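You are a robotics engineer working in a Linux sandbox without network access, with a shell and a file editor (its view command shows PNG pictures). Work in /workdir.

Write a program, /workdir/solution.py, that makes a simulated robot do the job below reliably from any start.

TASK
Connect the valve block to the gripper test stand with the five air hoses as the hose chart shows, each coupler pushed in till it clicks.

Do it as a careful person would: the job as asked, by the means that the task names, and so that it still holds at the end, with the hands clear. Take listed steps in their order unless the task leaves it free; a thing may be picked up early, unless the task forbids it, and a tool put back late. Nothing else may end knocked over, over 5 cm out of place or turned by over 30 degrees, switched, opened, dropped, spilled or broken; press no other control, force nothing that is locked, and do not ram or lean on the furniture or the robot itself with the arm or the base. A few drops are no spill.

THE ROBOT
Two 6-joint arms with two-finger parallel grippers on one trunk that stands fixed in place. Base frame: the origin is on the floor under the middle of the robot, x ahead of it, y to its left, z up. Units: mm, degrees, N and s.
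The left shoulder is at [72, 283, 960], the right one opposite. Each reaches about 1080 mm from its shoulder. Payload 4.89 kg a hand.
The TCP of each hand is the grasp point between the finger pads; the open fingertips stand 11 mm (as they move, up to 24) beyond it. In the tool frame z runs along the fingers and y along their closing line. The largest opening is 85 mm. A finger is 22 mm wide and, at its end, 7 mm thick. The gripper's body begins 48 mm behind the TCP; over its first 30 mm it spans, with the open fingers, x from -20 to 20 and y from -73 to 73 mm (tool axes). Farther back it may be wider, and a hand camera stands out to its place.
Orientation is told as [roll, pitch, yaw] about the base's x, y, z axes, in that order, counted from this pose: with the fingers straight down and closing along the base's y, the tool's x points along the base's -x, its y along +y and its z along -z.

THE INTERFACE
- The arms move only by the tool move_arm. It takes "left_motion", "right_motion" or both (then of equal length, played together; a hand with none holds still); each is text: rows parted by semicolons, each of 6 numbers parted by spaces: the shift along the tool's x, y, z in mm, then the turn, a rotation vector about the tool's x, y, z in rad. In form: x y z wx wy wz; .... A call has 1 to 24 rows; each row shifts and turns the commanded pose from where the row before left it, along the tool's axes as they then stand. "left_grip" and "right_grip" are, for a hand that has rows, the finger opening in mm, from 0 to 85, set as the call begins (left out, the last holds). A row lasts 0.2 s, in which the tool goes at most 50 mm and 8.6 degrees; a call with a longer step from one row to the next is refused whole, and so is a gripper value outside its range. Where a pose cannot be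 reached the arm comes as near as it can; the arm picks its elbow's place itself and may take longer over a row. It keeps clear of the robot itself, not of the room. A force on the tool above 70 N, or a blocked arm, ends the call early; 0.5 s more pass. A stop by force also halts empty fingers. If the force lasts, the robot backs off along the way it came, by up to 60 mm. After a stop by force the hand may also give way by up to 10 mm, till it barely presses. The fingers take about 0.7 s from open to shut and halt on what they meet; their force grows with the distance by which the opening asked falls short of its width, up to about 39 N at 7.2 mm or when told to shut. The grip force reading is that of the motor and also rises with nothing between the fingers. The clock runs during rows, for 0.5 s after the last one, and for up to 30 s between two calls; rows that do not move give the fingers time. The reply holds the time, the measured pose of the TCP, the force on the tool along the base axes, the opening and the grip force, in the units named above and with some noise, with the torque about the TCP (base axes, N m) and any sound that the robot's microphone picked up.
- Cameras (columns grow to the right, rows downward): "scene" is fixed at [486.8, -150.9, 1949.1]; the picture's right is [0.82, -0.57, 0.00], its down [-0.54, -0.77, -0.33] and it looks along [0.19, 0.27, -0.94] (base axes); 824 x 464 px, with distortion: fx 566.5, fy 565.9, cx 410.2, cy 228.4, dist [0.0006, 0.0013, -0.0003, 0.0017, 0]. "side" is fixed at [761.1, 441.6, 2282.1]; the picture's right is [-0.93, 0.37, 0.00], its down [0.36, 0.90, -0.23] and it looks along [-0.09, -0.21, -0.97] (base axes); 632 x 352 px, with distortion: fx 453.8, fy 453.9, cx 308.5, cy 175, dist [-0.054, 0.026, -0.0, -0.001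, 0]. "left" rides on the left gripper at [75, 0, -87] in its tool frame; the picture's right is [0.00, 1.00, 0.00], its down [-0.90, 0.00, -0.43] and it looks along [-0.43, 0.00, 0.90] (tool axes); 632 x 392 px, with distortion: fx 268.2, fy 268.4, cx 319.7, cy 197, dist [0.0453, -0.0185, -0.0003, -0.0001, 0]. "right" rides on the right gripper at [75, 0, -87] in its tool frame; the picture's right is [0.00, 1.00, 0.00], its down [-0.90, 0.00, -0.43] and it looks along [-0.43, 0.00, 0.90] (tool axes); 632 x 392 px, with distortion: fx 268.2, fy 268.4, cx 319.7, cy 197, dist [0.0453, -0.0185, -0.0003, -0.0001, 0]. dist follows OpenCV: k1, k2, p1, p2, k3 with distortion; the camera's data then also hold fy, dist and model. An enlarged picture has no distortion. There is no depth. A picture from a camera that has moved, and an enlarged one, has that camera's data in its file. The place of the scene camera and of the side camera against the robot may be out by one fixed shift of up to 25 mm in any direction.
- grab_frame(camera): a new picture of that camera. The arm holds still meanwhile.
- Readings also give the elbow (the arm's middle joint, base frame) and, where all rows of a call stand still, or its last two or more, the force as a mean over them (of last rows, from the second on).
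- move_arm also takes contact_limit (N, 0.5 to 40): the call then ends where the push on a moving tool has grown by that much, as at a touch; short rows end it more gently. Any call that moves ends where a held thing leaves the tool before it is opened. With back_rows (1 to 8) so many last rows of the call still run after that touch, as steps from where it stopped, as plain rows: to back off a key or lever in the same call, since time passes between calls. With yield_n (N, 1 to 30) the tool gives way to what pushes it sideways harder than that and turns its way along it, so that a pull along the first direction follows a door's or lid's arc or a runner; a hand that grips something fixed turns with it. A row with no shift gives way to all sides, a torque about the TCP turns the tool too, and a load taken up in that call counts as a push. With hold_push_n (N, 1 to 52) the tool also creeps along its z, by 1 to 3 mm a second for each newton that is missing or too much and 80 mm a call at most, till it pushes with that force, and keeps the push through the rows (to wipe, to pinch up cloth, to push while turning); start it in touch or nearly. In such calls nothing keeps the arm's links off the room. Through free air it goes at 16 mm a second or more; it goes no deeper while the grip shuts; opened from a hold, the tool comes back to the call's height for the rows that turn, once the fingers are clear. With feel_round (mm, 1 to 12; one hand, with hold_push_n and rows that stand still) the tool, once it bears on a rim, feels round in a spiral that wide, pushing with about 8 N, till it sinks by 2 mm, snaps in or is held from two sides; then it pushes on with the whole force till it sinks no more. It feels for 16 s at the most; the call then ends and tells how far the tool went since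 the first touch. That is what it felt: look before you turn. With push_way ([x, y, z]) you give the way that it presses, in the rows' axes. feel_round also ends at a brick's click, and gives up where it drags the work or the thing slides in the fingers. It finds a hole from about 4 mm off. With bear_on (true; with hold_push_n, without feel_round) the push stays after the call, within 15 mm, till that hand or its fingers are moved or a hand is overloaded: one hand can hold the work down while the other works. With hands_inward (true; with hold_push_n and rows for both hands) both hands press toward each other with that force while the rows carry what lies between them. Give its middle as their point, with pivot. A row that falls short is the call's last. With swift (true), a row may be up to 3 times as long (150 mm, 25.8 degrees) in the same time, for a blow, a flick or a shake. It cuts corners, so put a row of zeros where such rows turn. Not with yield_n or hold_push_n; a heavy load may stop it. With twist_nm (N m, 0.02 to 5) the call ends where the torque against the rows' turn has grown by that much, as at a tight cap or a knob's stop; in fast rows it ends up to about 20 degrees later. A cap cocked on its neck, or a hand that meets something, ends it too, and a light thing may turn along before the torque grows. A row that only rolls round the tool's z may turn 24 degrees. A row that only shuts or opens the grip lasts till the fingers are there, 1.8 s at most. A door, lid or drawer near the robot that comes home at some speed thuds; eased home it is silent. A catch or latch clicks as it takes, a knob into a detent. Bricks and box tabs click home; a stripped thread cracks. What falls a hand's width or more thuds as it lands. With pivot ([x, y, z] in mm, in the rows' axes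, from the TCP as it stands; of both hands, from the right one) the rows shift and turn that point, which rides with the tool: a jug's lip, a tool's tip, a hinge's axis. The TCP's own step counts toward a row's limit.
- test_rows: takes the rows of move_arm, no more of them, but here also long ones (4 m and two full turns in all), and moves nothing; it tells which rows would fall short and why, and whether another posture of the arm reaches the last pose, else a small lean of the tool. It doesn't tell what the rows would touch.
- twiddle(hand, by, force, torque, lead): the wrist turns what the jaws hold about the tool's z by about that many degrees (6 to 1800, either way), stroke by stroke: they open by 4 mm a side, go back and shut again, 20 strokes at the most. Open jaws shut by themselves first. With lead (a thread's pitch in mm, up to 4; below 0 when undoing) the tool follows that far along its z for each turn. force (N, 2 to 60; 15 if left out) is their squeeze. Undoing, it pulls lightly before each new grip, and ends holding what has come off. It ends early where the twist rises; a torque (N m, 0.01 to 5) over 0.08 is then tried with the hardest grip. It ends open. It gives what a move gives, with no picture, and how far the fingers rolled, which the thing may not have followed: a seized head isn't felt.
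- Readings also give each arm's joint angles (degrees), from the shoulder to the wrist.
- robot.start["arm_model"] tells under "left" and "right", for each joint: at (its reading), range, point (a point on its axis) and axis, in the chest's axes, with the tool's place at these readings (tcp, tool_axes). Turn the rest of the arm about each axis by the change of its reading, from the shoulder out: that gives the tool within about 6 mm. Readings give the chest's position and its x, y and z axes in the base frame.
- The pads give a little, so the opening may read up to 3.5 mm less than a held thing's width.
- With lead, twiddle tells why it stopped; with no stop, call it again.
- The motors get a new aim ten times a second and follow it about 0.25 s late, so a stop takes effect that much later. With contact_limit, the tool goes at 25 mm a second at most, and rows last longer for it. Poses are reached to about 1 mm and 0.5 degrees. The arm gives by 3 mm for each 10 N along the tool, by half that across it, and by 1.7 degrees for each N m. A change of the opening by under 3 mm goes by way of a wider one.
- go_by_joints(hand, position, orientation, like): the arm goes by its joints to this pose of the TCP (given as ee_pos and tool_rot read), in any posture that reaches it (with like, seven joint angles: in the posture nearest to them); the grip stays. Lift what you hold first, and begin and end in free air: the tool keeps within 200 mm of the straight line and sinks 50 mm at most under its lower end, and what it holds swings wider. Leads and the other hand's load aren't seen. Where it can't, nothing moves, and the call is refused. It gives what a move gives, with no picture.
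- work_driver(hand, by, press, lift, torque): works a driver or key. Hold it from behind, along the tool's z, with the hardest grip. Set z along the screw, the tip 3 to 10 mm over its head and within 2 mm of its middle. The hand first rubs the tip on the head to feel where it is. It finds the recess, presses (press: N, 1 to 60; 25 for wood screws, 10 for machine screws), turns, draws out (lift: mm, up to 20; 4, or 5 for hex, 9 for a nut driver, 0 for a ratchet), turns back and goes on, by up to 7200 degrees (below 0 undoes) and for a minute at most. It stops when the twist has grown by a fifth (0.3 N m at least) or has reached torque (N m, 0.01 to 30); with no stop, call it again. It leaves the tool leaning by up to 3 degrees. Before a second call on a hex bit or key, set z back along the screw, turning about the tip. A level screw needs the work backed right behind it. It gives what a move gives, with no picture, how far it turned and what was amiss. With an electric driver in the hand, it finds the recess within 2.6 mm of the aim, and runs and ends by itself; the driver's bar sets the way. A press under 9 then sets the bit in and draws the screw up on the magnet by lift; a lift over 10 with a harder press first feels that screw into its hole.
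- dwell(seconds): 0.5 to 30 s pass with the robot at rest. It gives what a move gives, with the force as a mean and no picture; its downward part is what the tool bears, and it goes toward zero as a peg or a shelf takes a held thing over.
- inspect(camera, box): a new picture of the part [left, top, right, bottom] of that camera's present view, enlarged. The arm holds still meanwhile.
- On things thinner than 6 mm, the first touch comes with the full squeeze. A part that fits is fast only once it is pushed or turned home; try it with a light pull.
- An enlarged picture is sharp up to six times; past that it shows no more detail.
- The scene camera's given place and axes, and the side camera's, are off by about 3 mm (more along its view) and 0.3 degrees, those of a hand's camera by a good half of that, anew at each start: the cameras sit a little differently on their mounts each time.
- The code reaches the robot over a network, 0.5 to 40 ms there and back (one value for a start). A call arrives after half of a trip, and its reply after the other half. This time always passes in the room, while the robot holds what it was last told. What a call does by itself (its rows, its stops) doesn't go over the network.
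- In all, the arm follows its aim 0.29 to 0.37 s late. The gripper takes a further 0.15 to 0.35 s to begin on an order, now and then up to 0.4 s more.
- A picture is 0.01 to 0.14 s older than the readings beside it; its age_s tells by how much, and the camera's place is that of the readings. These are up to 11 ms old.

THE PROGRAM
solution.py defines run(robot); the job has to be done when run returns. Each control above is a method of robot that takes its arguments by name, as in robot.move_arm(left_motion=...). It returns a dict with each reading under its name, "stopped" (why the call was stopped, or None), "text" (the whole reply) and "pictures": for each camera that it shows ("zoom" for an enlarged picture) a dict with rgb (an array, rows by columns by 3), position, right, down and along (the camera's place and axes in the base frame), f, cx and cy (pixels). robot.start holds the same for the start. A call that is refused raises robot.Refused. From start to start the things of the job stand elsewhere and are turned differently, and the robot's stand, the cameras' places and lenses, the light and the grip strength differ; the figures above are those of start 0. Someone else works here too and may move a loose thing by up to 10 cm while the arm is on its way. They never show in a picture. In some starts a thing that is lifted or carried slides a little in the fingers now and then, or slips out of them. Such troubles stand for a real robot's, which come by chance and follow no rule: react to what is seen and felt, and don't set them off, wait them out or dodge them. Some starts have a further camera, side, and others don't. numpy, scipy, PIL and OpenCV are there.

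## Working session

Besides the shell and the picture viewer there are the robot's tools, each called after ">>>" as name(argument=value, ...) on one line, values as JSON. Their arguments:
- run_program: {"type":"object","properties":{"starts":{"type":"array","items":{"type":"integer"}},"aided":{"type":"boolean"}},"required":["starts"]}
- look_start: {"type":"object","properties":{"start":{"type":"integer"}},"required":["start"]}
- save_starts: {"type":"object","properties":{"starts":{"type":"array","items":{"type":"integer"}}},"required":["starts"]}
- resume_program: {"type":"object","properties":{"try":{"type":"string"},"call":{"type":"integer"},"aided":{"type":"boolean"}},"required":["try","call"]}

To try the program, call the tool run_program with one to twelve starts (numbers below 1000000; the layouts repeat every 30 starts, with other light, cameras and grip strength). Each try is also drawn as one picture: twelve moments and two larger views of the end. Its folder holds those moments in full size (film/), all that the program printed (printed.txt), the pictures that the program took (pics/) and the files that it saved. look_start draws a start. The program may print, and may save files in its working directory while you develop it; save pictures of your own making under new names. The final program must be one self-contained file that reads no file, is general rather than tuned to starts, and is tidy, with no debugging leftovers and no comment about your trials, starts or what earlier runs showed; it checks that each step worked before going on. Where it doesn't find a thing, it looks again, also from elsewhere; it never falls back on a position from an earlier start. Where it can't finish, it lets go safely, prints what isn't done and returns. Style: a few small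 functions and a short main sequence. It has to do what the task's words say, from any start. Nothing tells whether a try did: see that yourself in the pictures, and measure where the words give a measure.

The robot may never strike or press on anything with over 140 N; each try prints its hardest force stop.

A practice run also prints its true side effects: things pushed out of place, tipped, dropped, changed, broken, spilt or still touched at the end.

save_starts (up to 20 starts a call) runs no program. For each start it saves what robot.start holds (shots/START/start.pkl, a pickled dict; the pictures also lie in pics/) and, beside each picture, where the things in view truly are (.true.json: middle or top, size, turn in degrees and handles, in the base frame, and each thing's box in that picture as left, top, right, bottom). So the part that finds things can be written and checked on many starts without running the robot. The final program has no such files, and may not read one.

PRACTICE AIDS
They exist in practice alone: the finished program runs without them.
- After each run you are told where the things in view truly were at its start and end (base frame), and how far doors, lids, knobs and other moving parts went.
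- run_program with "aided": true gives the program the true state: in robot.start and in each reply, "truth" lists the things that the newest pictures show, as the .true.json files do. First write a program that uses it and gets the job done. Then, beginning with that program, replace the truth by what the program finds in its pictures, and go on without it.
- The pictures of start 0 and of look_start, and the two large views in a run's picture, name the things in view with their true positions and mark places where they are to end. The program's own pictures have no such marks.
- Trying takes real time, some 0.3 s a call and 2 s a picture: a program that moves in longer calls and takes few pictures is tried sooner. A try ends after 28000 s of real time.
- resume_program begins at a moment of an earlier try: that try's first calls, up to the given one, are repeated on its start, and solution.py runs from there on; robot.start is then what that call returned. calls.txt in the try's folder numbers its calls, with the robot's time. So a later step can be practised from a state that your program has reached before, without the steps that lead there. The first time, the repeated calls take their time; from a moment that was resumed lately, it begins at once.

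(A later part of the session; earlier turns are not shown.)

```bash
cd /workdir && cat src/60_work.py; cat /tmp/fit.txt | tail; ps aux | grep st_fit | head -3
```

```text
# ---------------------------------------------------------------- looking round

MIDDLE_OF_PICTURE, HALVES_OF_PICTURE = (140, 90, 500, 313), [(0, 0, 330, 290), (302, 0, 632, 290)]
SIGHTS = [(0, 6), (-35, 20), (35, 20), (0, 40)]
LOOKOUTS = [(-155, -15, 325), (-120, 110, 330), (-150, -110, 310)]


def between(blocks):
    return (blocks[VALVE].middle + blocks[STAND].middle) / 2


def locate_blocks(arm):
    """Looks ahead, from several places if need be, till both blocks are found."""
    for x, y, z, pitch in [(600, 130, 1120, 45), (520, 130, 1150, 45), (620, 20, 1120, 50), (620, 240, 1120, 50)]:
        arm.go(np.array([x, y, z, 0, pitch, 0.0]), grip=85, rest=2)
        view = arm.look()
        blocks = find_blocks(view)
        if blocks:
            return [fit_block(block, sight_rings(view, block)) for block in blocks]
    raise Trouble("the valve block and the stand were not found")


def look_at_ports(arm, block):
    """Close views of a block's ports from four sides."""
    views = []
    for yaw, pitch in SIGHTS:
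        arm.go(pose_at(block.middle - 8 * UP, CAMERA + 230 * CAMERA_WAY, block.yaw + yaw, pitch), grip=85, rest=2)
        views.append(arm.look(MIDDLE_OF_PICTURE))
    return views


def calibrate(arm, blocks):
    """Learns the mounting error of the hand's camera; gives the blocks as measured, and their views."""
    views = [look_at_ports(arm, block) for block in blocks]
    sightings = [[seen for view in some for seen in sight_rings(view, block)] for some, block in zip(views, blocks)]
    if min(map(len, sightings)) < 10:
        raise Trouble(f"the {arm.name} hand does not see the ports")
    arm.mount, blocks = fit_mount(blocks, sightings)
    return blocks, [[view.remounted(arm.mount) for view in some] for some in views]


def look_at_chart(arm, blocks):
    """Reads the chart behind the blocks, from several places if need be."""
    for offset in [(-180, 0, 235), (-180, 70, 250), (-180, -70, 250), (-240, 0, 260)]:
        arm.go(pose_at(between(blocks) + offset, pitch=60), rest=2)
        with contextlib.suppress(Trouble):
            return read_chart(arm.look((140, 60, 500, 283)), chart_plane(blocks))
    raise Trouble("the hose chart could not be read")


def set_up(robot):
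    """Measures the blocks and the bench, and reads from the chart which end goes into which port."""
    left, right = arms = Arm(robot, "left"), Arm(robot, "right")
    right.go(right.home)
    blocks, views = calibrate(left, locate_blocks(left))
    labels = [list(read_labels(views[block], blocks[block], LABELS[block])) for block in (VALVE, STAND)]
    ports = {(colour, block): labels[block].index(texts[block])
             for colour, texts in look_at_chart(left, blocks).items() for block in (VALVE, STAND)}
    left.go(pose_at(between(blocks) + (-165, -15, 300), pitch=-5), grip=4, rest=2)
    bench = find_bench(left.look(), *blocks)
    left.go(left.home)
    calibrate(right, blocks[STAND:])
    log('SETUP', blocks, left.mount, right.mount, ports, bench.height, bench.front, bench.left, bench.right)  #DBG
    return Planner(arms, blocks, bench, ports)


def travel(plan, arm, goal, **options):
    """Takes a hand to goal by a free way, after sending the other one home."""
    for other in plan.arms:
        if other is not arm and np.abs(other.aim - other.home).max() > 10:
            other.travel(other.home, plan.obstacles(other))
    arm.travel(goal, plan.obstacles(arm), **options)


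def look_from(plan, pose, opening, *parts):
    """Enlarged parts of the view from pose, or from as near to it as a hand gets."""
    goals = {arm: arm.nearest(pose, plan.obstacles(arm)) for arm in plan.arms}
    arm = max(goals, key=lambda arm: (arm.least_gap([goals[arm]], plan.obstacles(arm)) > 0,
                                      goals[arm][0] + 15 * arm.side))
    travel(plan, arm, goals[arm], grip=opening, rest=2)
    return [arm.look(part) for part in parts]


def map_table(plan, views, low, high):
    for view, box in itertools.product(views, plan.fixtures() + [plan.seat(*key).box() for key in plan.plugged]):
        view.hide(box.corners())
    return Map(views, plan.bench, low, high)


def survey(plan, lookout):
    """Maps the table and notes the loose ends, from that lookout and from more while one is not in sight."""
    bench, views = plan.bench, []
    for offset in np.roll(LOOKOUTS, -lookout, axis=0):
        with contextlib.suppress(Trouble):
            views = look_from(plan, pose_at(between(plan.blocks) + offset, pitch=-5), 4, *HALVES_OF_PICTURE) + views
            plan.table = map_table(plan, views, (bench.front, bench.right), (bench.back, bench.left))
            plan.ends = [end for colour in COLOURS for end in loose_ends(plan, colour, views[0])]
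            if sum(end.in_sight for end in plan.ends) + len(plan.plugged) == len(plan.ports):
                return
    if not views:
        raise Trouble("no hand gets to a place from which to see the table")


def loose_ends(plan, colour, view):
    """The hose's ends that are not plugged in.  One that is out of sight is found by following the hose.

    The end for the valve block is the one that lies to the left, and from which the hose bends to the left.
    """
    table, blocks = plan.table, [block for block in (VALVE, STAND) if (colour, block) not in plan.plugged]
    found = [(place, yaw, table.trace(colour, place + RELIEF_END * heading(yaw), yaw + 180), True)
             for place, yaw in (table.couplers(colour)[:len(blocks)] if blocks else [])]
    if len(found) == len(blocks) - 1:
        if found:
            hose = found[0][2]
        else:
            seat = plan.seat(colour, 1 - blocks[0])
            ray = seat.tail - view.position
            on_map = view.position + ray * (table.origin[2] - view.position[2]) / ray[2]
            hose = table.trace(colour, on_map, seat.yaw + 180)
        if len(hose) > 12:
            found.append((hose[-1], bearing(hose[-1] - hose[-5]), hose[::-1], False))
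    if len(found) < len(blocks):
        return []
    found.sort(key=lambda end: -end[0][1] - 0.5 * turning(end[2]))
    return [End(colour, block, place, wound(yaw, block), hose, in_sight)
            for block, (place, yaw, hose, in_sight) in zip(blocks, found)]


def is_seated(plan, seat, view):
    """Whether the view shows that coupler's rear end, as far as it stands out against the table, in its place."""
    ports = Map([view], plan.bench, seat.middle - 60, seat.middle + 60, PORT_HEIGHT)
    hidden = PORT_HEIGHT * (seat.middle[0] + COLLAR_FRONT - view.position[0]) / (view.position[2] - plan.bench.height)
    likeness, middle, _ = ports.fit_coupler(seat.colour, seat.middle, [seat.yaw], 6, int(COLLAR_FRONT - hidden) - 3)
    log('   seated', seat.key, round(likeness, 2), middle - seat.middle, int(COLLAR_FRONT - hidden) - 3)  #DBG
    return likeness > 0.55 and np.linalg.norm(middle - seat.middle) < 4.5


def check_ports(plan):
    """Looks down on the couplers that clicked, and strikes off those that no longer sit in their ports."""
    for index, block in enumerate(plan.blocks):
        view, = look_from(plan, pose_at(block.middle + (-85, 0, 200), CAMERA), 85, MIDDLE_OF_PICTURE)
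        view.hide(block.boxes()[0].corners())
        plan.plugged -= {key for key in plan.plugged if key[1] == index and not is_seated(plan, plan.seat(*key), view)}


# ---------------------------------------------------------------- handling

MOST_MOVES, LIGHT_GRIP, BETWEEN_FINGERS = 60, 9.5, (255, 195, 385, 300)


def look_closer(plan, grasp):
    """The grasp as corrected by a picture from right above it."""
    table = map_table(plan, [grasp.arm.look()], grasp.place - 90, grasp.place + 90)
    if grasp.on_hose:
        fit, place, yaw = table.fit_hose(grasp.end.colour, grasp.place, grasp.yaw)
        found = [(place, yaw)] if fit > 0.3 else []
    else:
        found = [(middle - grasp.behind * heading(yaw), yaw) for middle, yaw in table.couplers(grasp.end.colour)]
    for place, yaw in found:
        closer = replace(grasp, place=place, yaw=grasp.yaw + wrap(yaw - grasp.yaw))
        if np.linalg.norm(place - grasp.place) < 30: log('   closer', place, round(yaw), 'was', grasp.place, round(grasp.yaw), 'room', round(closer.room(table) - grasp.room_needed, 1), 'was', round(grasp.room(plan.table) - grasp.room_needed, 1), 'gap', round(plan.least_gap(closer), 1))  #DBG
        if (apart(place, grasp.place) < 20 and abs(closer.yaw - grasp.yaw) < 30 and plan.least_gap(closer) > 0
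                and (plan.crowding or closer.room(table) >= closer.room_needed)):
            return closer
    raise Trouble("it does not lie as expected")


def pick_up(plan, grasp):
    """Lowers the fingers round the end till they touch down, and grips it; gives the grasp as it was made."""
    arm = grasp.arm
    travel(plan, arm, shifted(grasp.pose(), HOVER * UP), grip=grasp.opening, rest=2)
    grasp = look_closer(plan, grasp)
    pose = grasp.pose()
    arm.go(shifted(pose, HOVER * UP), shifted(pose, 18 * UP), pace=25)
    arm.bring((0, 0, 0), pose[:3] + 15 * UP, 1.0)
    arm.move(shifted(arm.aim, -(18 + grasp.raised) * UP), pace=1.8, contact_limit=3)
    log('   down', arm.pose - pose)  #DBG
    if arm.pose[2] > pose[2] + 2.5:
        raise Trouble("the fingers met something")
    if grasp.raised and arm.pose[2] < pose[2] - grasp.raised / 2:
        arm.bring((0, 0, 0), np.r_[pose[:2], arm.pose[2] + grasp.raised - 0.7], 0.6)
        log('   raised', arm.pose - pose)  #DBG
    if grasp.run_in:
        arm.move(shifted(arm.aim, 1.5 * UP - grasp.run_in * heading(grasp.yaw)), pace=3, contact_limit=5)
        log('   ran in', arm.pose - pose)  #DBG
    arm.grip(LIGHT_GRIP if grasp.raised else 0)
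    if not grasp.holds():
        raise Trouble(f"the fingers shut to {arm.width} mm")
    return grasp


def lay_down(grasp, *way):
    """Follows the way as far as no hose holds the hand back, and lowers what is held till it touches down."""
    arm = grasp.arm
    arm.move(*way[:-1], shifted(way[-1], 8 * UP), pace=5, contact_limit=6)
    if arm.width > 1:
        arm.move(np.r_[arm.aim[:2], way[-1][2] + 1, arm.aim[3:]], pace=2.5, contact_limit=4)
    if not grasp.holds():
        raise Trouble("it slipped out of the fingers")


def let_go(plan, arm):
    """Opens the fingers a little and rises clear of everything, giving way to a hose that clings to them."""
    boxes, lowest = plan.obstacles(arm, *plan.ends), plan.bench.height + FINGERTIP
    if arm.width < OPENING - 2:
        arm.grip(OPENING + 14 * (arm.least_gap([arm.aim], boxes) > 12))
    if arm.pose[2] > lowest + 30:
        arm.move(shifted(arm.aim, -7 * AHEAD), pace=5, contact_limit=4)
    for height in [HOVER] + [2 * HOVER] * 7:
        rise = (lowest + height - arm.pose[2]) * UP
        way = shifted(arm.aim, 0.4 * rise), arm.nearest(shifted(arm.aim, rise), boxes)
        if rise[2] < 20 or not arm.move(*way, pace=5, contact_limit=4):
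            return
        log('   clings', arm.force)  #DBG
        slack = shifted(arm.aim, 20 * heading(bearing(arm.force)))
        if arm.force @ arm.force > 4 and arm.least_gap([arm.aim, slack], boxes) > 1:
            arm.move(slack, pace=5, contact_limit=6)


def look_at_held(arm, tip):
    """By how much the held coupler points down, and the place of its tip in the hand as corrected for that.

    One whose hose held its tail off the table is gripped nose down, and its coloured body seems to begin farther on.
    """
    ahead, along = heading(arm.pose[3]), np.arange(-20, 12, 0.25)
    axis = grid(arm.place_of(tip) - PIN_TIP * ahead, ahead, along, np.cross(UP, ahead), np.linspace(-2, 2, 17))
    rgb = arm.look(BETWEEN_FINGERS).sample(axis).mean(1)
    rise = ndimage.gaussian_filter1d(np.ptp(rgb, axis=1) / (rgb.max(1) + 10), 4, order=1)
    droop = np.clip(2.6 * (along[rise.argmax()] + 8.5), 0, 40) * (rise.max() > 0.02)
    log('   droop', round(droop, 1), along[rise.argmax()], round(rise.max(), 3))  #DBG
    return droop, tip - (0.15 * droop * ahead + min(0.2 * droop, 3.6) * UP) @ tool(*arm.pose[3:])


def push_home(grasp, tip, port, inward):
    """Pushes the pin in, feeling round if it meets the rim and levelling it if it sticks; tells whether it clicked."""
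    arm = grasp.arm

    def depth():
        return (arm.place_of(tip) - port) @ inward

    arm.heard.discard("snap")
    arm.bring(tip, port - 4 * inward, 0.6)
    log('   before', arm.place_of(tip) - port)  #DBG
    arm.move(shifted(arm.aim, 20 * inward), pace=1.2, contact_limit=14, rest=2)
    log('   pushed', arm.place_of(tip) - port, arm.heard)  #DBG
    if "snap" not in arm.heard and depth() < 4 and grasp.holds():
        way = inward @ tool(*arm.pose[3:])
        arm.play(np.zeros((2, 6)), hold_push_n=20, feel_round=5, push_way=way.round(4).tolist())
        arm.aim = arm.pose
        log('   felt', arm.place_of(tip) - port, arm.heard)  #DBG
    for nose_up in (4, 6, 7):
        if "snap" not in arm.heard and depth() > 3 and grasp.holds():
            levelled = pose_at(arm.place_of(tip), tip, *(arm.aim[3:] + (0, nose_up, 0)))
            arm.move(levelled, shifted(levelled, (17 - depth()) * inward), pace=1.2, contact_limit=24, rest=2)
            log('   pushed on', arm.place_of(tip) - port, arm.heard)  #DBG
    return "snap" in arm.heard


def plug_in(plan, grasp):
    """Takes the gripped coupler into its port; if it does not click, lays it back where it was."""
    arm, seat, lift = grasp.arm, plan.seat(*grasp.end.key), plan.lift(grasp)
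    tip, inward = grasp.tip(arm.pose), heading(seat.yaw)
    poses = plan.approach(grasp, tip)
    if poses and not arm.move(*lift, poses[0], pace=22, rest=2) and grasp.holds():
        droop, tip = look_at_held(arm, tip)
        far, near = plan.approach(replace(grasp, pitch=grasp.pitch + droop), tip) or poses
        arm.go(far, shifted(near, -4 * inward), pace=20)
        if push_home(grasp, tip, seat.middle + COLLAR_FRONT * inward, inward):
            plan.plugged.add(seat.key)
            return
        arm.move(shifted(arm.aim, -18 * inward), far, poses[0], pace=10)
    if poses and grasp.holds():
        lay_down(grasp, *lift[::-1], grasp.pose())
    raise Trouble("the coupler did not get into its port")


def carry_out(plan, move):
    """Makes a move and tells whether it worked; the hand ends open and clear whatever comes of it."""
    try:
        grasp = pick_up(plan, move.grasp)
        if move.release is None:
            plug_in(plan, grasp)
        else:
            plan.moved[grasp.end.key].append(move)
            lay_down(grasp, *plan.delivery(replace(move, grasp=grasp)))
        return True
    except Trouble:
        log('TROUBLE', __import__('sys').exc_info()[1])  #DBG
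        return False
    finally:
        let_go(plan, move.grasp.arm)


def all_seated(plan):
    """Whether the job is done; the ports are looked at when it seems so, or when something was heard to pop."""
    if len(plan.plugged) == len(plan.ports) or any("pop" in arm.heard for arm in plan.arms):
        for arm in plan.arms:
            arm.heard.clear()
        check_ports(plan)
    return len(plan.plugged) == len(plan.ports)


def connect(plan):
    """Looks and makes one move at a time, till all ten couplers are seen to sit in their ports.

    A grip that failed is not tried again as long as there are others from any lookout.
    """
    idle = 0
    for _ in range(MOST_MOVES):
        survey(plan, idle)
        log('ENDS', *[f'{e.colour}{e.block}:{e.middle[0]:.0f},{e.middle[1]:.0f},{e.yaw:.0f}' + '?' * (not e.in_sight) for e in plan.ends])  #DBG
        move = plan.choose(stuck=idle // len(LOOKOUTS))
        if move: g, r = move.grasp, move.release; log('MOVE', _, g.end.key, g.arm.name, g.place, round(g.yaw), 'behind', g.behind, g.pitch, g.roll, g.skew, 'raised', g.raised, 'to', r and (r.place, round(r.yaw), move.height), *plan.order, 'crowding' * plan.crowding)  #DBG
        else: log('IDLE')  #DBG
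        if move and not carry_out(plan, move):
            plan.failed.append(move.grasp)
        else:
            idle = 0 if move else idle + 1
            if idle % len(LOOKOUTS) == 0:
                plan.failed.clear()
        if all_seated(plan):
            return
        if idle == 3 * len(LOOKOUTS):
            raise Trouble("no way was found to get at the remaining ends")
    raise Trouble("too many moves went wrong")
```

```bash
cd /workdir && grep -v "^  \[" runs/030_start411/log.txt | grep -v "^ENDS\|signs\|^ \[" | cut -c1-200 | sed -n 1,140p
```

```text
SETUP [Block(middle=array([794. , 209.9, 909.6]), yaw=np.float64(-0.05931279369132509)), Block(middle=array([794. , -60.2, 909.6]), yaw=np.float64(-0.04448681224397238))] [-2.1  1.6  0.9  0.2 -0.1  0.
MOVE 0 ('black', 0) left [683.   68.9 865.6] -1 behind 2.0 6 0 0 raised 0 to None black red blue yellow green 
   closer [684.   68.9 865.6] -1 was [683.   68.9 865.6] -1 room 13.0 was 13.0 gap 23.9
   down [-0.2  0.6  0.2  0.1  0.   0.2]
   droop 0.0 -8.75 0.002
   before [-3.6 -0.4 -0.1]
   pushed [10.5  0.1  0.1] {'snap'}
MOVE 1 ('black', 1) left [683.    3.8 865.6] 1 behind 2.0 6 0 0 raised 0 to None black red blue yellow green 
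   closer [684.    3.8 865.6] 2 was [683.    3.8 865.6] 1 room 13.0 was 13.0 gap 29.8
   down [ 0.   0.4  0.4 -0.3  0.3 -0.1]
   droop 0.0 -9.0 0.004
   before [-4.1  0.2  0. ]
   pushed [10.4  0.   0.1] {'snap'}
MOVE 2 ('red', 0) left [665.  226.9 865.6] -2 behind 2.0 6 0 0 raised 0 to None red blue yellow green 
   closer [666.  227.  865.6] -3 was [665.  226.9 865.6] -2 room 13.0 was 13.0 gap 38.2
   down [-0.1  0.9  0.5 -0.1 -0.1  0.3]
   droop 0.0 -9.5 0.061
   before [-4.2 -0.4 -0.6]
   pushed [10.4  0.2 -0.1] {'snap'}
MOVE 3 ('red', 1) left [670.3 149.  865.6] -34 behind 2.0 6 0 0 raised 0 to None red blue yellow green 
   closer [671.6 149.2 865.6] -34 was [670.3 149.  865.6] -34 room 13.0 was 12.0 gap 63.8
   down [-0.4 -0.9  0.5 -0.   0.1 -0.2]
   droop 0.0 -9.25 0.064
   before [-3.5  0.1  0.1]
   pushed [10.8  0.1 -0.9] {'snap'}
MOVE 4 ('blue', 0) left [707.  -65.2 865.6] -34 behind 2.0 0 0 0 raised 3.6 to (array([594.4, 218.9, 865.6]), 102, 64.0) blue yellow green 
   closer [708.  -66.2 865.6] -31 was [707.  -65.2 865.6] -34 room 9.0 was 7.0 gap 15.1
   down [-1.  -0.4 -0.2 -0.1 -0.   0. ]
MOVE 5 ('blue', 0) left [616.  155.9 865.6] 88 behind 2.0 0 0 0 raised 3.6 to (array([563.7, 128.9, 865.6]), 82, 64.0) blue yellow green 
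   closer [615.8 155.8 865.6] 87 was [616.  155.9 865.6] 88 room 10.0 was 10.0 gap 83.1
   down [1.  0.3 0.8 0.3 0.1 0.1]
MOVE 6 ('blue', 1) left [ 670.7 -117.6  865.6] -49 behind 2.0 6 0 0 raised 0 to None blue yellow green 
   closer [ 671.4 -118.1  865.6] -49 was [ 670.7 -117.6  865.6] -49 room 13.0 was 13.0 gap 45.9
   down [ 0.   0.3  0.4 -0.1  0.  -0.1]
   droop 0.0 -10.75 0.061
   before [-3.5 -0.3  0.5]
   pushed [11.4  0.3 -0.1] {'snap'}
MOVE 7 ('blue', 0) left [579.  131.6 865.6] 131 behind 2.0 6 0 0 raised 0 to None blue yellow green 
   closer [577.5 131.5 865.6] 129 was [579.  131.6 865.6] 131 room 13.0 was 13.0 gap 50.9
   down [0.  0.1 0.4 0.  0.3 0. ]
   droop 38.4 6.25 0.047
   before [-3.6 -0.2  0.3]
   pushed [7.3 0.6 2. ] set()
   pushed on [8.9 0.5 2.3] set()
   pushed on [8.2 0.4 3.1] set()
   pushed on [7.3 0.4 3.9] set()
TROUBLE the coupler did not get into its port
MOVE 8 ('blue', 0) left [580.5 146.6 865.6] 139 behind 2.0 6 0 0 raised 0 to None blue yellow green 
   closer [578.3 146.6 865.6] 133 was [580.5 146.6 865.6] 139 room 13.0 was 13.0 gap 46.0
   down [-0.2 -0.4  0.1  0.3 -0.6 -0.3]
   droop 35.1 5.0 0.051
   before [-3.6  0.3  0.3]
   pushed [4.1 0.2 0.3] set()
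   pushed on [9.8 0.  3. ] set()
   pushed on [9.1 0.1 3.9] set()
   pushed on [8.  0.1 4.8] set()
TROUBLE the coupler did not get into its port
MOVE 9 ('blue', 0) left [588.4 153.  865.6] 142 behind 2.0 0 0 0 raised 3.6 to (array([504.3, 203.9, 865.6]), 98, 64.0) blue yellow green 
   closer [586.4 152.3 865.6] 136 was [588.4 153.  865.6] 142 room 28.0 was 28.0 gap 44.3
   down [ 0.1 -0.1 -3.2  0.1 -0.   0.1]
   raised [ 0.1  0.  -0.3  0.1 -0.1  0.1]
MOVE 10 ('blue', 0) left [525.1 146.1 865.6] 121 behind 2.0 6 0 0 raised 0 to None blue yellow green 
   closer [525.1 145.7 865.6] 122 was [525.1 146.1 865.6] 121 room 13.0 was 13.0 gap 63.9
   down [ 0.5 -0.2  0.4 -0.   0.  -0.1]
   droop 16.2 -2.25 0.058
   before [-4.3  0.1 -0.1]
   pushed [10.2 -0.   1.1] set()
   pushed on [12.2  0.1  1.6] {'snap'}
MOVE 11 ('yellow', 0) left [ 679.  -229.2  865.6] 2 behind 2.0 20 0 0 raised 0 to (array([563.8, -51.1, 865.6]), 83, 64.0) yellow green 
   closer [ 681.  -230.3  865.6] 3 was [ 679.  -229.2  865.6] 2 room 13.0 was 13.0 gap 30.6
   down [-0.1  0.4  0.5 -0.2  0.2  0. ]
MOVE 12 ('yellow', 1) left [ 683.  -300.1  865.6] -2 behind 2.0 30 0 0 raised 0 to (array([ 712.1, -123.7,  865.6]), -12, 64.0) yellow green 
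   closer [ 685.  -302.1  865.6] -1 was [ 683.  -300.1  865.6] -2 room 13.0 was 13.0 gap 7.9
   down [-0.3 -0.2  0.5 -0.2  0.   0. ]
MOVE 13 ('yellow', 1) left [ 709.4 -124.3  865.6] 33 behind 2.0 6 0 0 raised 0 to None yellow green 
   closer [ 711.5 -123.9  865.6] 33 was [ 709.4 -124.3  865.6] 33 room 13.0 was 13.0 gap 24.5
   down [ 0.8 -0.8  0.5  0.1  0.2  0. ]
   droop 0.0 -9.75 0.071
   before [-3.9 -0.2 -0.1]
   pushed [10.9  0.  -0.2] {'snap'}
MOVE 14 ('yellow', 0) left [562.7 -27.1 865.6] 77 behind 2.0 6 0 0 raised 0 to None yellow green 
   closer [564.3 -25.  865.6] 76 was [562.7 -27.1 865.6] 77 room 13.0 was 13.0 gap 127.6
   down [-0.9  0.2  0.5 -0.1  0.2  0.1]
   droop 0.0 -10.75 0.07
   before [-4.  -0.1 -0.3]
   pushed [12.1  0.  -0. ] {'snap'}
MOVE 15 ('green', 1) left [722.2 371.4 865.6] 32 behind 2.0 0 0 0 raised 0 to (array([534.7,  42.7, 865.6]), -110, 64.0) green 
   closer [723.6 373.9 865.6] 31 was [722.2 371.4 865.6] 32 room 13.0 was 13.0 gap 28.1
   down [ 0.4 -0.1  0.6  0.   0.2  0. ]
MOVE 16 ('green', 0) left [686.1 431.6 865.6] 50 behind 2.0 14 0 0 raised 0 to None green 
   closer [686.8 433.1 865.6] 48 was [686.1 431.6 865.6] 50 room 13.0 was 13.0 gap 21.2
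   down [ 0.5 -0.5  0.6 -0.4  0.1 -0.2]
   droop 0.0 -8.75 0.045
   before [-4.4  0.1 -0.2]
   pushed [10.8  0.3 -0.5] {'snap'}
MOVE 17 ('green', 1) left [534.8  42.9 865.6] -84 behind 2.0 6 0 0 raised 0 to None green 
   closer [536.3  43.1 865.6] -82 was [534.8  42.9 865.6] -84 room 13.0 was 13.0 gap 161.0
   down [-0.1 -0.   0.4  0.1  0.  -0.1]
   droop 0.0 -9.75 0.047
   before [-4.3 -0.2 -0.4]
   pushed [11.1  0.2 -0.1] {'snap'}
   seated ('yellow', 0) 0.86 [ 1. -0.  0.] -3
   seated ('red', 0) 0.92 [0. 0. 0.] -3
   seated ('blue', 0) 0.8 [-0. -1.  0.] -3
   seated ('black', 0) 0.91 [0. 0. 0.] -3
   seated ('green', 0) 0.77 [0. 0. 0.] -3
   seated ('black', 1) 0.89 [0. 2. 0.] -9
   seated ('green', 1) 0.89 [ 1. -0.  0.] -9
   seated ('blue', 1) 0.93 [ 1. -0.  0.] -9
   seated ('yellow', 1) 0.85 [ 1. -0.  0.] -9
   seated ('red', 1) 0.89 [ 1. -0.  0.] -9
DONE 10
```

```bash
cd /workdir && grep -h droop runs/030_*/log.txt | awk '{print $2}' | sort -n | uniq -c | tr '\n' ';'; echo; ls runs/030_start411 | head -20; cat dev/st_fit.py
```

```text
    108 0.0;      5 0.6;      3 1.3;      1 2.0;      1 6.5;      1 7.2;      1 16.2;      1 23.4;      1 35.1;      1 38.4;
calls.txt
film
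film.png
log.txt
p001.pk
p002.pk
p003.pk
p004.pk
p005.pk
p006.pk
p007.pk
p008.pk
p009.pk
p010.pk
p011.pk
p012.pk
p013.pk
p014.pk
p015.pk
p016.pk
import sys,glob,os,pickle; sys.path.insert(0,'dev')
from replay import *
from multiprocessing import Pool
OLD=Map.fit_coupler
def make(lam):
    def fit_coupler(self, colour, place, yaws, reach, front=32):
        along, across = np.arange(-32.0 - reach, front + 1 + reach), np.arange(-11.0 - reach, 12 + reach)
        mix = (np.eye(3) - (colour != 'black') * (1 - lam) / 3).astype(np.float32)
        model, fits = coupler_picture(colour)[:33 + front] @ mix, []
        for yaw in yaws:
            match = cv2.matchTemplate(self.patch(self.shades, place, yaw, along, across) @ mix, model, cv2.TM_CCOEFF_NORMED)
            ahead, aside = np.array(np.unravel_index(match.argmax(), match.shape)) - reach
            fits.append((match.max(), place + ahead * heading(yaw) + aside * heading(yaw + 90), yaw))
        return max(fits, key=lambda fit: fit[0])
    return fit_coupler
def one(run):
    out=[]; seen=set()
    for k,plan,line,rest in states(run):
        if k>25: break
        Map.fit_coupler=OLD; plan.load(); t=plan.table
        for c in COLOURS[:4]:
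            n=sum((c,b) not in plan.plugged for b in(0,1))
            if not n: continue
            R=[]
            for f in (OLD,make(LAM)):
                Map.fit_coupler=f; R.append([(p,y,t.fit_coupler(c,p,[y],0)[0]) for p,y in t.couplers(c)[:n]])
            for i,(A,B) in enumerate((R,R[::-1])):
                for p,y,l in A:
                    m=min(B,key=lambda b:apart(b[0],p),default=None)
                    if m is not None and apart(m[0],p)>14: m=None
                    if i==1 and m is not None: continue
                    tag=(c,)+tuple((p[:2]/6).round())
                    if tag in seen: continue
                    seen.add(tag); a,b=((p,y,l),m)[::1-2*i]
                    diff=m is None or apart(m[0],p)>2.3 or abs(wrap(m[1]-y))>5
                    im=None
                    if diff:
                        im=np.clip(t.patch(t.shades,p,0,np.arange(36,-36,-.6),np.arange(36,-36,-.6))*215,0,255).astype(np.uint8)
                        for x,col in((a,(255,0,255)),(b,(0,255,255))):
                            if x is not None:
                                q=lambda z:tuple(((36-(z-p)[1::-1])/.6*16).astype(int)); cv2.line(im,q(x[0]),q(x[0]+30*heading(x[1])),col,1,cv2.LINE_AA,4)
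                    out.append(dict(run=run,k=k,c=c,old=a and a[2],new=b and b[2],im=im))
    return out
LAM=float(sys.argv[1])
runs=[os.path.basename(r) for r in sorted(glob.glob(sys.argv[2]))]
with Pool(2) as p: D=sum(p.map(one,runs,1),[])
pickle.dump(D,open('/tmp/fit.pk','wb')); ims=[]
for d in D:
    if d['im'] is None: continue
    im=d['im']; cv2.putText(im,f"{d['old'] or 0:.2f} {d['new'] or 0:.2f}",(1,10),0,.4,(0,0,0),1); cv2.putText(im,f"{d['run'][9:]}:{d['k']} {d['c'][:3]}",(1,116),0,.4,(0,0,0),1); ims.append(im)
print(len(D),len(ims),[np.percentile([d[x] for d in D if d[x]],[1,5,25,50]).round(2) for x in('old','new')])
C=15
while len(ims)%C: ims.append(ims[0]*0)
cv2.imwrite('v/fit.png',np.vstack([np.hstack(ims[i:i+C]) for i in range(0,len(ims),C)])[...,::-1])
```

```bash
cd /workdir && grep -n -B3 -A14 "droop 38.4\|droop 35.1\|droop 16.2" runs/030_start411/log.txt | cut -c1-220; cat dev/pk.py; cat dev/log.py
```

```text
236-  [164] t=328 l rows=13  [639.5, 170.5, 948.7] [-0.1, -5.9, 76.1] f [0.8, -0.6, -0.8] w 12.9 42.8 head pan, tilt: [2.9, 43.1]
237-  [165] t=331 l rows=12  [709.4, 248.8, 949.0] [-0.3, -6.3, 0.2] f [0.07, -0.48, -0.21] w 12.9 43.1 head pan, tilt: [2.9, 43.1]
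238-  [166] picture 45 left [255, 195, 385, 300]
239:   droop 38.4 6.25 0.047
240-  [167] t=333 l rows=9  [751.8, 250.5, 913.1] [-0.2, -44.4, -0.1] f [0.5, -0.3, 0.7] w 12.9 43.1 head pan, tilt: [2.9, 43.1]
241-  [168] t=334 l rows=2  [757.2, 249.8, 913.3] [-0.2, -44.4, -0.1] f [0.3, 0.3, 0.2] w 12.9 42.9 head pan, tilt: [2.9, 43.1]
242-   before [-3.6 -0.2  0.3]
243-  [169] t=338 l rows=19 {'contact_limit': 14} [768.1, 250.5, 914.9] [-0.2, -44.6, 0.1] f [-1.5, 0.3, 3.2] w 12.0 42.7 head pan, tilt: [2.9, 43.1] stopped in row 15 (left hand): the force on the tool changed by as muc
244-   pushed [7.3 0.6 2. ] set()
245-  [170] t=341 l rows=13 {'contact_limit': 24} [769.6, 250.4, 913.1] [0.0, -48.1, 0.0] f [-23.07, 1.35, 5.54] w 12.0 42.5 head pan, tilt: [2.9, 43.1]
246-   pushed on [8.9 0.5 2.3] set()
247-  [171] t=344 l rows=13 {'contact_limit': 24} [768.9, 250.2, 910.6] [-0.1, -53.8, 0.2] f [-2.6, 1.4, 3.0] w 12.0 42.7 head pan, tilt: [2.9, 43.1] stopped in row 12 (left hand): the force on the tool changed by as muc
248-   pushed on [8.2 0.4 3.1] set()
249-  [172] t=347 l rows=14 {'contact_limit': 24} [768.5, 250.1, 907.6] [0.0, -60.3, 0.2] f [-2.0, 0.9, 2.8] w 12.0 42.7 head pan, tilt: [2.9, 43.1] stopped in row 12 (left hand): the force on the tool changed by as much
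250-   pushed on [7.3 0.4 3.9] set()
251-  [173] t=351 l rows=14  [708.9, 249.8, 945.9] [-0.1, -6.8, 0.0] f [-0.4, -1.0, 0.6] w 12.0 43.3 head pan, tilt: [2.9, 43.1]
252-  [174] t=355 l rows=18 {'contact_limit': 6} [650.6, 183.0, 947.6] [-1.0, -6.1, 64.5] f [-0.6, 0.3, 0.0] w 12.0 43.0 head pan, tilt: [2.9, 43.1]
253-  [175] t=359 l rows=18 {'contact_limit': 6} [590.9, 116.2, 947.8] [-0.6, -5.4, 129.0] f [0.0, 0.9, -0.5] w 12.0 42.8 head pan, tilt: [2.9, 43.1]
--
274-  [191] t=398 l rows=13  [641.0, 181.0, 949.0] [0.1, -6.0, 78.3] f [0.1, -0.3, -0.3] w 13.6 42.9 head pan, tilt: [2.9, 43.1]
275-  [192] t=401 l rows=12  [708.4, 249.4, 948.9] [0.1, -5.9, -0.2] f [0.07, -0.29, -0.43] w 13.6 42.7 head pan, tilt: [2.9, 43.1]
276-  [193] picture 49 left [255, 195, 385, 300]
277:   droop 35.1 5.0 0.051
278-  [194] t=404 l rows=9  [751.7, 249.8, 914.4] [-0.1, -41.3, -0.1] f [-0.6, -1.2, 0.4] w 12.9 42.9 head pan, tilt: [2.9, 43.1]
279-  [195] t=405 l rows=2  [756.9, 250.2, 913.1] [-0.1, -41.2, -0.1] f [-0.5, -0.2, 1.1] w 12.9 43.0 head pan, tilt: [2.9, 43.1]
280-  [196] t=406 l rows=2  [755.9, 250.1, 914.2] [-0.1, -41.2, -0.1] f [-0.2, -0.7, 0.0] w 12.9 42.6 head pan, tilt: [2.9, 43.1]
281-  [197] t=407 l rows=2  [756.9, 250.0, 913.0] [-0.1, -41.2, -0.1] f [-0.9, -0.3, -0.5] w 12.9 42.8 head pan, tilt: [2.9, 43.1]
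282-  [198] t=408 l rows=2  [757.0, 250.3, 914.0] [-0.1, -41.2, -0.1] f [-0.3, -0.5, -0.9] w 12.9 42.7 head pan, tilt: [2.9, 43.1]
283-   before [-3.6  0.3  0.3]
284-  [199] t=411 l rows=19 {'contact_limit': 14} [764.7, 250.1, 914.2] [0.0, -40.9, -0.1] f [-2.4, -0.8, -0.2] w 12.9 42.5 head pan, tilt: [2.9, 43.1] stopped in row 13 (left hand): the force on the tool changed by as m
285-   pushed [4.1 0.2 0.3] set()
286-  [200] t=415 l rows=15 {'contact_limit': 24} [770.2, 249.9, 914.4] [0.3, -45.1, -0.2] f [-22.55, 0.81, 6.73] w 12.8 42.9 head pan, tilt: [2.9, 43.1]
287-   pushed on [9.8 0.  3. ] set()
288-  [201] t=417 l rows=11 {'contact_limit': 24} [769.4, 249.9, 912.2] [0.0, -50.4, 0.1] f [-4.0, 1.0, 3.1] w 12.5 42.6 head pan, tilt: [2.9, 43.1] stopped in row 10 (left hand): the force on the tool changed by as much
289-   pushed on [9.1 0.1 3.9] set()
290-  [202] t=420 l rows=13 {'contact_limit': 24} [768.7, 249.9, 909.1] [0.1, -57.3, 0.0] f [-2.8, 1.0, 2.7] w 12.5 42.6 head pan, tilt: [2.9, 43.1] stopped in row 12 (left hand): the force on the tool changed by as much
291-   pushed on [8.  0.1 4.8] set()
--
338-  [239] t=514 l rows=12  [601.2, 174.2, 948.0] [0.1, -6.2, 76.1] f [-0.5, 0.9, -0.5] w 13.6 42.5 head pan, tilt: [2.9, 43.1]
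339-  [240] t=517 l rows=12  [709.6, 249.6, 949.5] [0.2, -6.0, -0.1] f [0.06, -0.13, -0.44] w 13.6 42.9 head pan, tilt: [2.9, 43.1]
340-  [241] picture 56 left [255, 195, 385, 300]
341:   droop 16.2 -2.25 0.058
342-  [242] t=519 l rows=7  [751.8, 250.6, 923.6] [0.3, -22.4, -0.1] f [0.0, 0.1, -0.8] w 13.6 42.9 head pan, tilt: [2.9, 43.1]
343-  [243] t=520 l rows=2  [756.4, 248.8, 923.4] [0.3, -22.3, -0.1] f [0.3, 0.3, -0.1] w 13.6 43.1 head pan, tilt: [2.9, 43.1]
344-  [244] t=522 l rows=2  [756.5, 249.9, 923.7] [0.3, -22.3, -0.1] f [0.1, -0.6, -0.8] w 13.6 42.6 head pan, tilt: [2.9, 43.1]
345-   before [-4.3  0.1 -0.1]
346-  [245] t=525 l rows=19 {'contact_limit': 14} [771.0, 249.8, 925.0] [0.3, -22.1, -0.1] f [4.8, -1.7, -1.1] w 13.6 42.9 head pan, tilt: [2.9, 43.1] stopped in row 16 (left hand): the force on the tool changed by as mu
347-   pushed [10.2 -0.   1.1] set()
348-  [246] t=528 l rows=11 {'contact_limit': 24} [772.1, 250.0, 923.1] [0.0, -26.1, -0.1] f [-9.54, -0.51, 2.62] w 13.6 42.9 head pan, tilt: [2.9, 43.1] heard: snap
349-   pushed on [12.2  0.1  1.6] {'snap'}
350-  [247] t=530 l rows=1 {'left_grip': np.float64(20.0)} [772.0, 250.0, 923.1] [-0.1, -26.2, -0.1] f [0.12, -0.06, 0.04] w 19.9 0.0 head pan, tilt: [2.9, 43.1]
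351-  [248] t=532 l rows=3 {'contact_limit': 4} [768.3, 249.9, 921.8] [-0.1, -26.2, -0.1] f [-0.4, 0.2, 1.0] w 19.9 0.0 head pan, tilt: [2.9, 43.1]
352-  [249] t=536 l rows=18 {'contact_limit': 4} [768.5, 249.8, 1003.6] [-0.1, -26.2, -0.1] f [1.2, 0.2, 0.3] w 19.9 0.1 head pan, tilt: [2.9, 43.1]
353-  [250] t=539 l rows=10 {'left_grip': 4} [637.0, 62.0, 1235.0] [0.0, 4.9, 0.0] f [-1.29, 0.03, 0.97] w 3.9 0.0 head pan, tilt: [2.9, 43.1]
354-  [251] picture 57 left [0, 0, 330, 290]
355-  [252] picture 58 left [302, 0, 632, 290]
import pickle,cv2,numpy as np,sys,glob
def load(run,n=None):
    d=pickle.load(open(run if n is None else f'/workdir/runs/{run}/p{n:03d}.pk','rb')); d['rgb']=cv2.imdecode(np.frombuffer(d['png'],np.uint8),1)[...,::-1].copy(); return d
def sheet(ims,cols,w=None,names=None,out='/workdir/v/x.png'):
    o=[]
    w=w or ims[0].shape[1]; h=max(int(i.shape[0]*w/i.shape[1]) for i in ims)
    for k,im in enumerate(ims):
        im=np.clip(im,0,255).astype(np.uint8); im=cv2.resize(im,(w,int(im.shape[0]*w/im.shape[1])),interpolation=cv2.INTER_AREA)
        t=np.zeros((h,w,3),np.uint8); t[:im.shape[0]]=im[...,::-1]
        if names: cv2.putText(t,str(names[k]),(4,14),0,.5,(255,0,255))
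        o.append(t)
    while len(o)%cols: o.append(o[0]*0)
    cv2.imwrite(out,np.vstack([np.hstack(o[i:i+cols]) for i in range(0,len(o),cols)]))
if __name__=='__main__':
    # pk.py cols width run:n,n,n ...
    ims,names=[],[]
    for a in sys.argv[3:]:
        run,ns=a.split(':')
        for n in ns.split(','): ims.append(load(run,int(n))['rgb']); names.append(run[-8:]+':'+n)
    sheet(ims,int(sys.argv[1]),int(sys.argv[2]),names)
# ---- development logging (not part of the final program)
import pickle, os
np.set_printoptions(precision=1, suppress=True, linewidth=200)
LOG = open('log.txt', 'a')
def log(*a):
    print(*a, file=LOG, flush=True)
class Spy:
    def __init__(s, robot): s.r, s.start, s.Refused, s.n, s.k, s.last = robot, robot.start, robot.Refused, 0, 0, robot.start
    def __getattr__(s, name):
        def call(**kw):
            r = getattr(s.r, name)(**kw); s.k += 1
            if 'left_ee_pos' in r: s.last = r
            if 'truth' in r: s.truth = r['truth']
            if name in ('grab_frame', 'inspect'):
                s.n += 1; p = list(r['pictures'].values())[0]; side = kw['camera']
                d = {k: v for k, v in p.items() if k != 'rgb'}
                d.update(side=side, ee=s.last[side + '_ee_pos'], rot=s.last[side + '_tool_rot'], width=s.last[side + '_gripper_width'], truth=r.get('truth'), box=kw.get('box'),
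                         png=cv2.imencode('.png', p['rgb'][..., ::-1])[1].tobytes())
                pickle.dump(d, open(f'p{s.n:03d}.pk', 'wb')); log(f'  [{s.k}] picture {s.n} {side} {kw.get("box")}')
            elif name == 'move_arm':
                side = 'left' if 'left_motion' in kw else 'right'
                extra = [l[:110] for l in r['text'].split('\n') if not l.startswith(('left_', 'right_', 'chest', 't:', 'left joints', 'right joints'))]
                log(f'  [{s.k}] t={r["t"]:.0f} {side[0]} rows={kw[side + "_motion"].count(";") + 1}', {k: v for k, v in kw.items() if 'motion' not in k} or '', r[side + '_ee_pos'], r[side + '_tool_rot'],
                    'f', r.get(side + '_mean force', r[side + '_ft_force']), 'w', r[side + '_gripper_width'], r[side + '_gripper_force'], *extra)
            return r
        return call
```

```bash
cd /workdir && python dev/pk.py 4 480 030_start411:40,44,45,48,49,55,56,14
```

```text
(no output)
```

View /workdir/v/x.png

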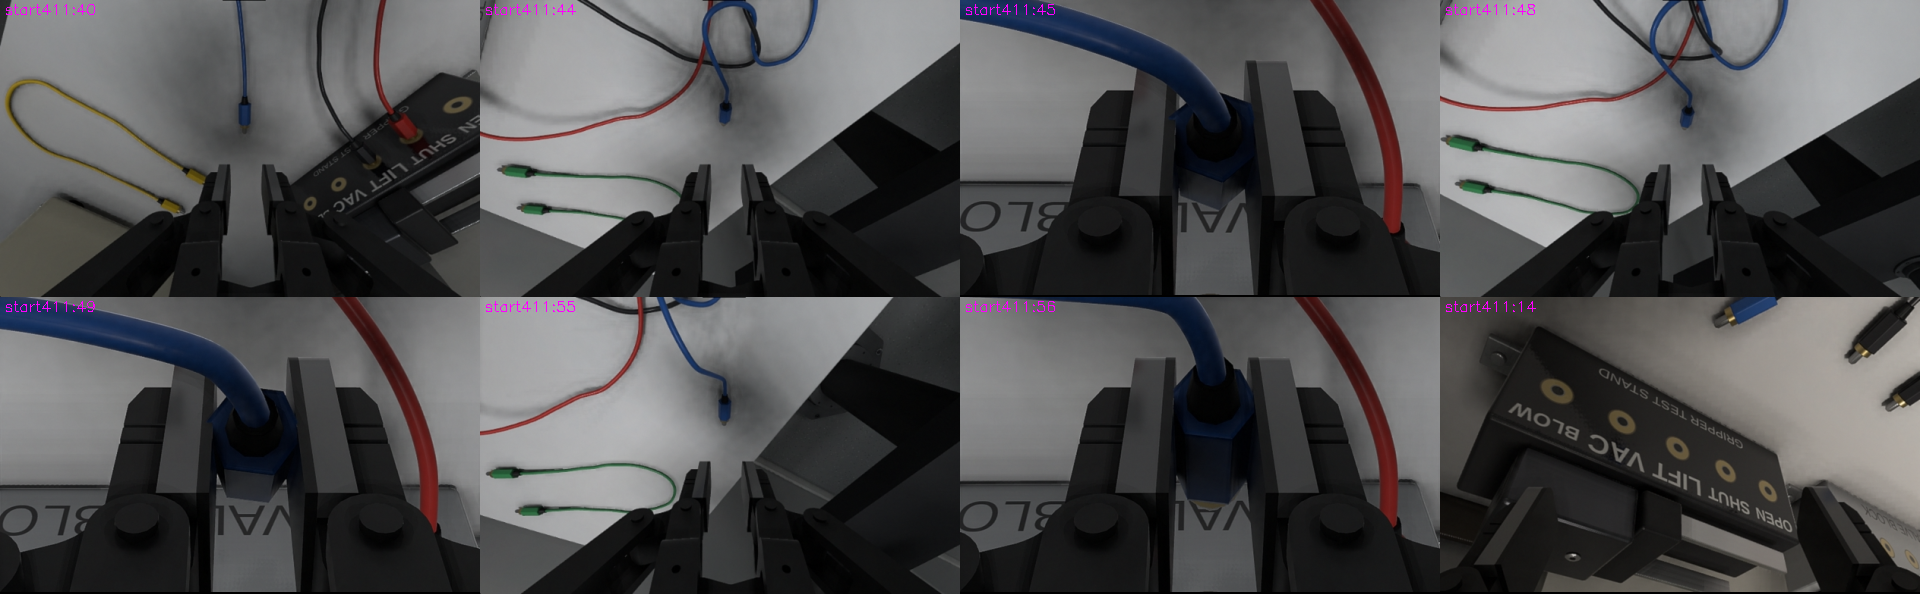

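```bash
cd /workdir && grep -v "^  \[" runs/030_start230/log.txt | grep -v "signs\|^ \[" | cut -c1-200 | sed -n 1,75p; grep -n "pop" runs/030_start230/log.txt | cut -c1-250
```

```text
SETUP [Block(middle=array([845.2, 208.9, 910.3]), yaw=np.float64(-0.14167026733637328)), Block(middle=array([845.2, -61.1, 910.1]), yaw=np.float64(-0.12383911276415176))] [-1.3 -0.8 -0.6  0.1  0.1 -0.
ENDS red0:791,259,-1 red1:787,190,3 yellow0:721,-195,12 yellow1:735,-264,13 green0:790,405,33 green1:826,346,30 blue0:770,-12,-9 blue1:759,-83,-9 black0:705,218,15 black1:724,147,16
MOVE 0 ('blue', 1) left [757.2 -83.  866.2] -9 behind 2.0 0 0 0 raised 0 to (array([685.6, -93. , 866.2]), -35, 64.0) black red blue yellow green 
   closer [757.2 -83.7 866.2] -9 was [757.2 -83.  866.2] -9 room 13.0 was 13.0 gap 4.5
   down [ 0.4  0.3  0.   0.2 -0.   0.1]
ENDS red0:791,259,-1 red1:787,190,3 yellow0:721,-195,13 yellow1:736,-265,12 green0:791,406,33 green1:826,346,29 blue0:769,-12,-11 blue1:687,-95,-33 black0:705,218,16 black1:725,147,16
MOVE 1 ('black', 1) left [723.1 146.3 866.2] 16 behind 2.0 6 0 0 raised 0 to None black red blue yellow green 
   closer [722.1 145.8 866.2] 16 was [723.1 146.3 866.2] 16 room 13.0 was 13.0 gap 40.3
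   down [ 0.6 -0.   0.1 -0.2  0.1  0.1]
   droop 0.0 -18.5 0.003
   before [-4.  -0.3  0.5]
   pushed [9.6 1.  0. ] {'snap'}
ENDS red0:792,261,1 red1:788,191,4 yellow0:721,-195,13 yellow1:736,-265,11 green0:791,407,34 green1:827,347,29 blue0:768,-12,-11 blue1:686,-95,-33 black0:709,214,60
MOVE 2 ('black', 0) left [708.2 212.1 866.2] 60 behind 2.0 6 0 0 raised 0 to None black red blue yellow green 
   closer [708.7 212.  866.2] 60 was [708.2 212.1 866.2] 60 room 12.5 was 13.0 gap 33.9
   down [ 0.3 -0.7 -0.1 -0.2 -0.2 -0.5]
   droop 0.0 5.0 0.003
   before [-4.  -0.5 -0.4]
   pushed [10.1  0.8  0.2] {'snap'}
ENDS red0:792,261,1 red1:787,191,4 yellow0:721,-195,12 yellow1:735,-264,13 green0:790,405,33 green1:826,346,29 blue0:768,-12,-12 blue1:686,-95,-33
MOVE 3 ('blue', 0) left [766.2 -11.7 866.2] -12 behind 2.0 0 0 0 raised 0 to (array([611.5, 129. , 866.2]), 69, 64.0) red blue yellow green 
   closer [767.3 -12.3 866.2] -12 was [766.2 -11.7 866.2] -12 room 13.0 was 13.0 gap 23.0
   down [ 0.  -0.4 -0.1 -0.3  0.  -0.2]
ENDS red0:792,261,1 red1:787,190,3 yellow0:721,-196,11 yellow1:736,-265,12 green0:791,407,34 green1:827,345,28 blue0:659,85,35 blue1:685,-94,-23
MOVE 4 ('red', 0) left [790.2 260.8 866.2] 1 behind 2.0 6 0 0 raised 0 to None red blue yellow green 
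   closer [790.2 261.8 866.2] 1 was [790.2 260.8 866.2] 1 room 13.0 was 13.0 gap 16.4
   down [ 0.5 -0.3 -0.2  0.   0.1  0. ]
   droop 0.0 -9.75 0.052
   before [-4.2  0.3 -0.2]
   pushed [ 9.9  0.9 -0.2] {'snap'}
ENDS red1:788,190,4 yellow0:721,-195,13 yellow1:735,-265,11 green0:791,407,34 green1:827,345,29 blue0:658,85,35 blue1:685,-94,-23
MOVE 5 ('red', 1) left [786.2 189.7 866.2] 4 behind 2.0 6 0 0 raised 0 to None red blue yellow green 
   closer [786.1 190.6 866.2] 4 was [786.2 189.7 866.2] 4 room 13.0 was 13.0 gap 14.1
   down [ 0.3  1.  -0.1 -0.4  0.5  0.1]
   droop 0.0 -8.5 0.054
   before [-4.4 -0.2  0.5]
   pushed [10.3  0.9 -1.6] {'snap'}
ENDS yellow0:721,-195,12 yellow1:736,-264,14 green0:786,402,49 green1:828,346,50 blue0:659,85,33 blue1:685,-94,-23
MOVE 6 ('blue', 1) left [683.4 -93.4 866.2] -23 behind 2.0 6 0 0 raised 0 to None blue yellow green 
   closer [683.6 -94.2 866.2] -23 was [683.4 -93.4 866.2] -23 room 13.0 was 13.0 gap 71.7
   down [ 1.2 -0.1 -0.   0.   0.3  0.1]
   droop 0.0 -9.75 0.053
   before [-3.9 -0.5 -0.2]
   pushed [ 8.3  1.1 -0.4] set()
   pushed on [10.2  0.7  0.3] {'snap'}
ENDS yellow0:721,-195,12 yellow1:735,-264,13 green0:785,403,49 green1:828,345,51 blue0:660,84,36
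MOVE 7 ('blue', 0) left [658.5  82.6 866.2] 36 behind 2.0 6 0 0 raised 0 to None blue yellow green 
   closer [657.5  82.5 866.2] 37 was [658.5  82.6 866.2] 36 room 13.0 was 13.0 gap 112.6
   down [ 0.6 -0.7 -0.  -0.6 -0.1 -0.6]
   droop 0.0 -8.0 0.015
   before [-4.2  0.6  0.5]
   pushed [8.5 0.9 0. ] {'snap', 'pop'}
   seated ('black', 0) 0.92 [-1.  1.  0.] -3
   seated ('blue', 0) 0.58 [0. 0. 0.] -4
   seated ('red', 0) 0.86 [ 1. -0.  0.] -4
   seated ('red', 1) 0.86 [0. 1. 0.] -6
   seated ('blue', 1) 0.89 [0. 2. 0.] -6
   seated ('black', 1) 0.37 [1. 4. 0.] -6
ENDS yellow0:721,-195,12 yellow1:736,-265,11 green0:785,401,52 green1:829,346,54 black1:768,54,-72
MOVE 8 ('black', 1) left [767.6  55.9 866.2] -72 behind 2.0 0 0 0 raised 3.6 to (array([761.2, -62.4, 866.2]), -60, 64.0) black yellow green 
   closer [767.4  57.9 866.2] -73 was [767.6  55.9 866.2] -72 room 13.5 was 8.0 gap 21.9
   down [ 0.7 -0.3  0.1 -0.2  0.3  0.2]
ENDS yellow0:721,-195,13 yellow1:735,-265,12 green0:785,401,52 green1:829,347,53 black1:763,-62,-56
MOVE 9 ('black', 1) left [761.6 -60.3 866.2] -56 behind 2.0 6 0 0 raised 0 to None black yellow green 
   closer [762.5 -60.4 866.2] -56 was [761.6 -60.3 866.2] -56 room 13.0 was 13.0 gap 7.7
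   down [ 1.1  0.6 -0.   0.2 -0.2  0.1]
   droop 0.0 10.25 0.002
   before [-3.9 -0.5 -0.1]
   pushed [10.8  0.9 -0.1] {'snap'}
ENDS yellow0:721,-195,13 yellow1:736,-265,12 green0:785,401,52 green1:830,346,53
MOVE 10 ('yellow', 0) left [ 719.  -195.4  866.2] 13 behind 2.0 20 0 0 raised 0 to (array([611.6, -51.1, 866.2]), 74, 64.0) yellow green 
   closer [ 721.1 -197.1  866.2] 13 was [ 719.  -195.4  866.2] 13 room 13.0 was 13.0 gap 16.6
   down [ 0.1 -0.5  0.1 -0.1  0.2 -0.7]
ENDS yellow0:612,-51,73 yellow1:736,-265,10 green0:785,401,52 green1:829,347,54
MOVE 11 ('yellow', 1) left [ 686.7 -273.3  866.2] 8 behind 50.0 20 0 -25 raised 0 to (array([ 613.9, -212.2,  866.2]), -23, 8) yellow green 
240:  [167] t=329 l rows=18  [759.6, 249.7, 949.7] [0.0, -6.0, 0.0] f [0.04, -0.26, -0.25] w 14.0 37.8 head pan, tilt: [4.8, 41.7] heard: pop
248:   pushed [8.5 0.9 0. ] {'snap', 'pop'}
```

```bash
cd /workdir && python dev/replay.py 3 640 030_start230:0,3,6,7,8,9 2>&1 | tail -3
```

```text
['30:0', '30:3', '30:6', '30:7', '30:8', '30:9']
```

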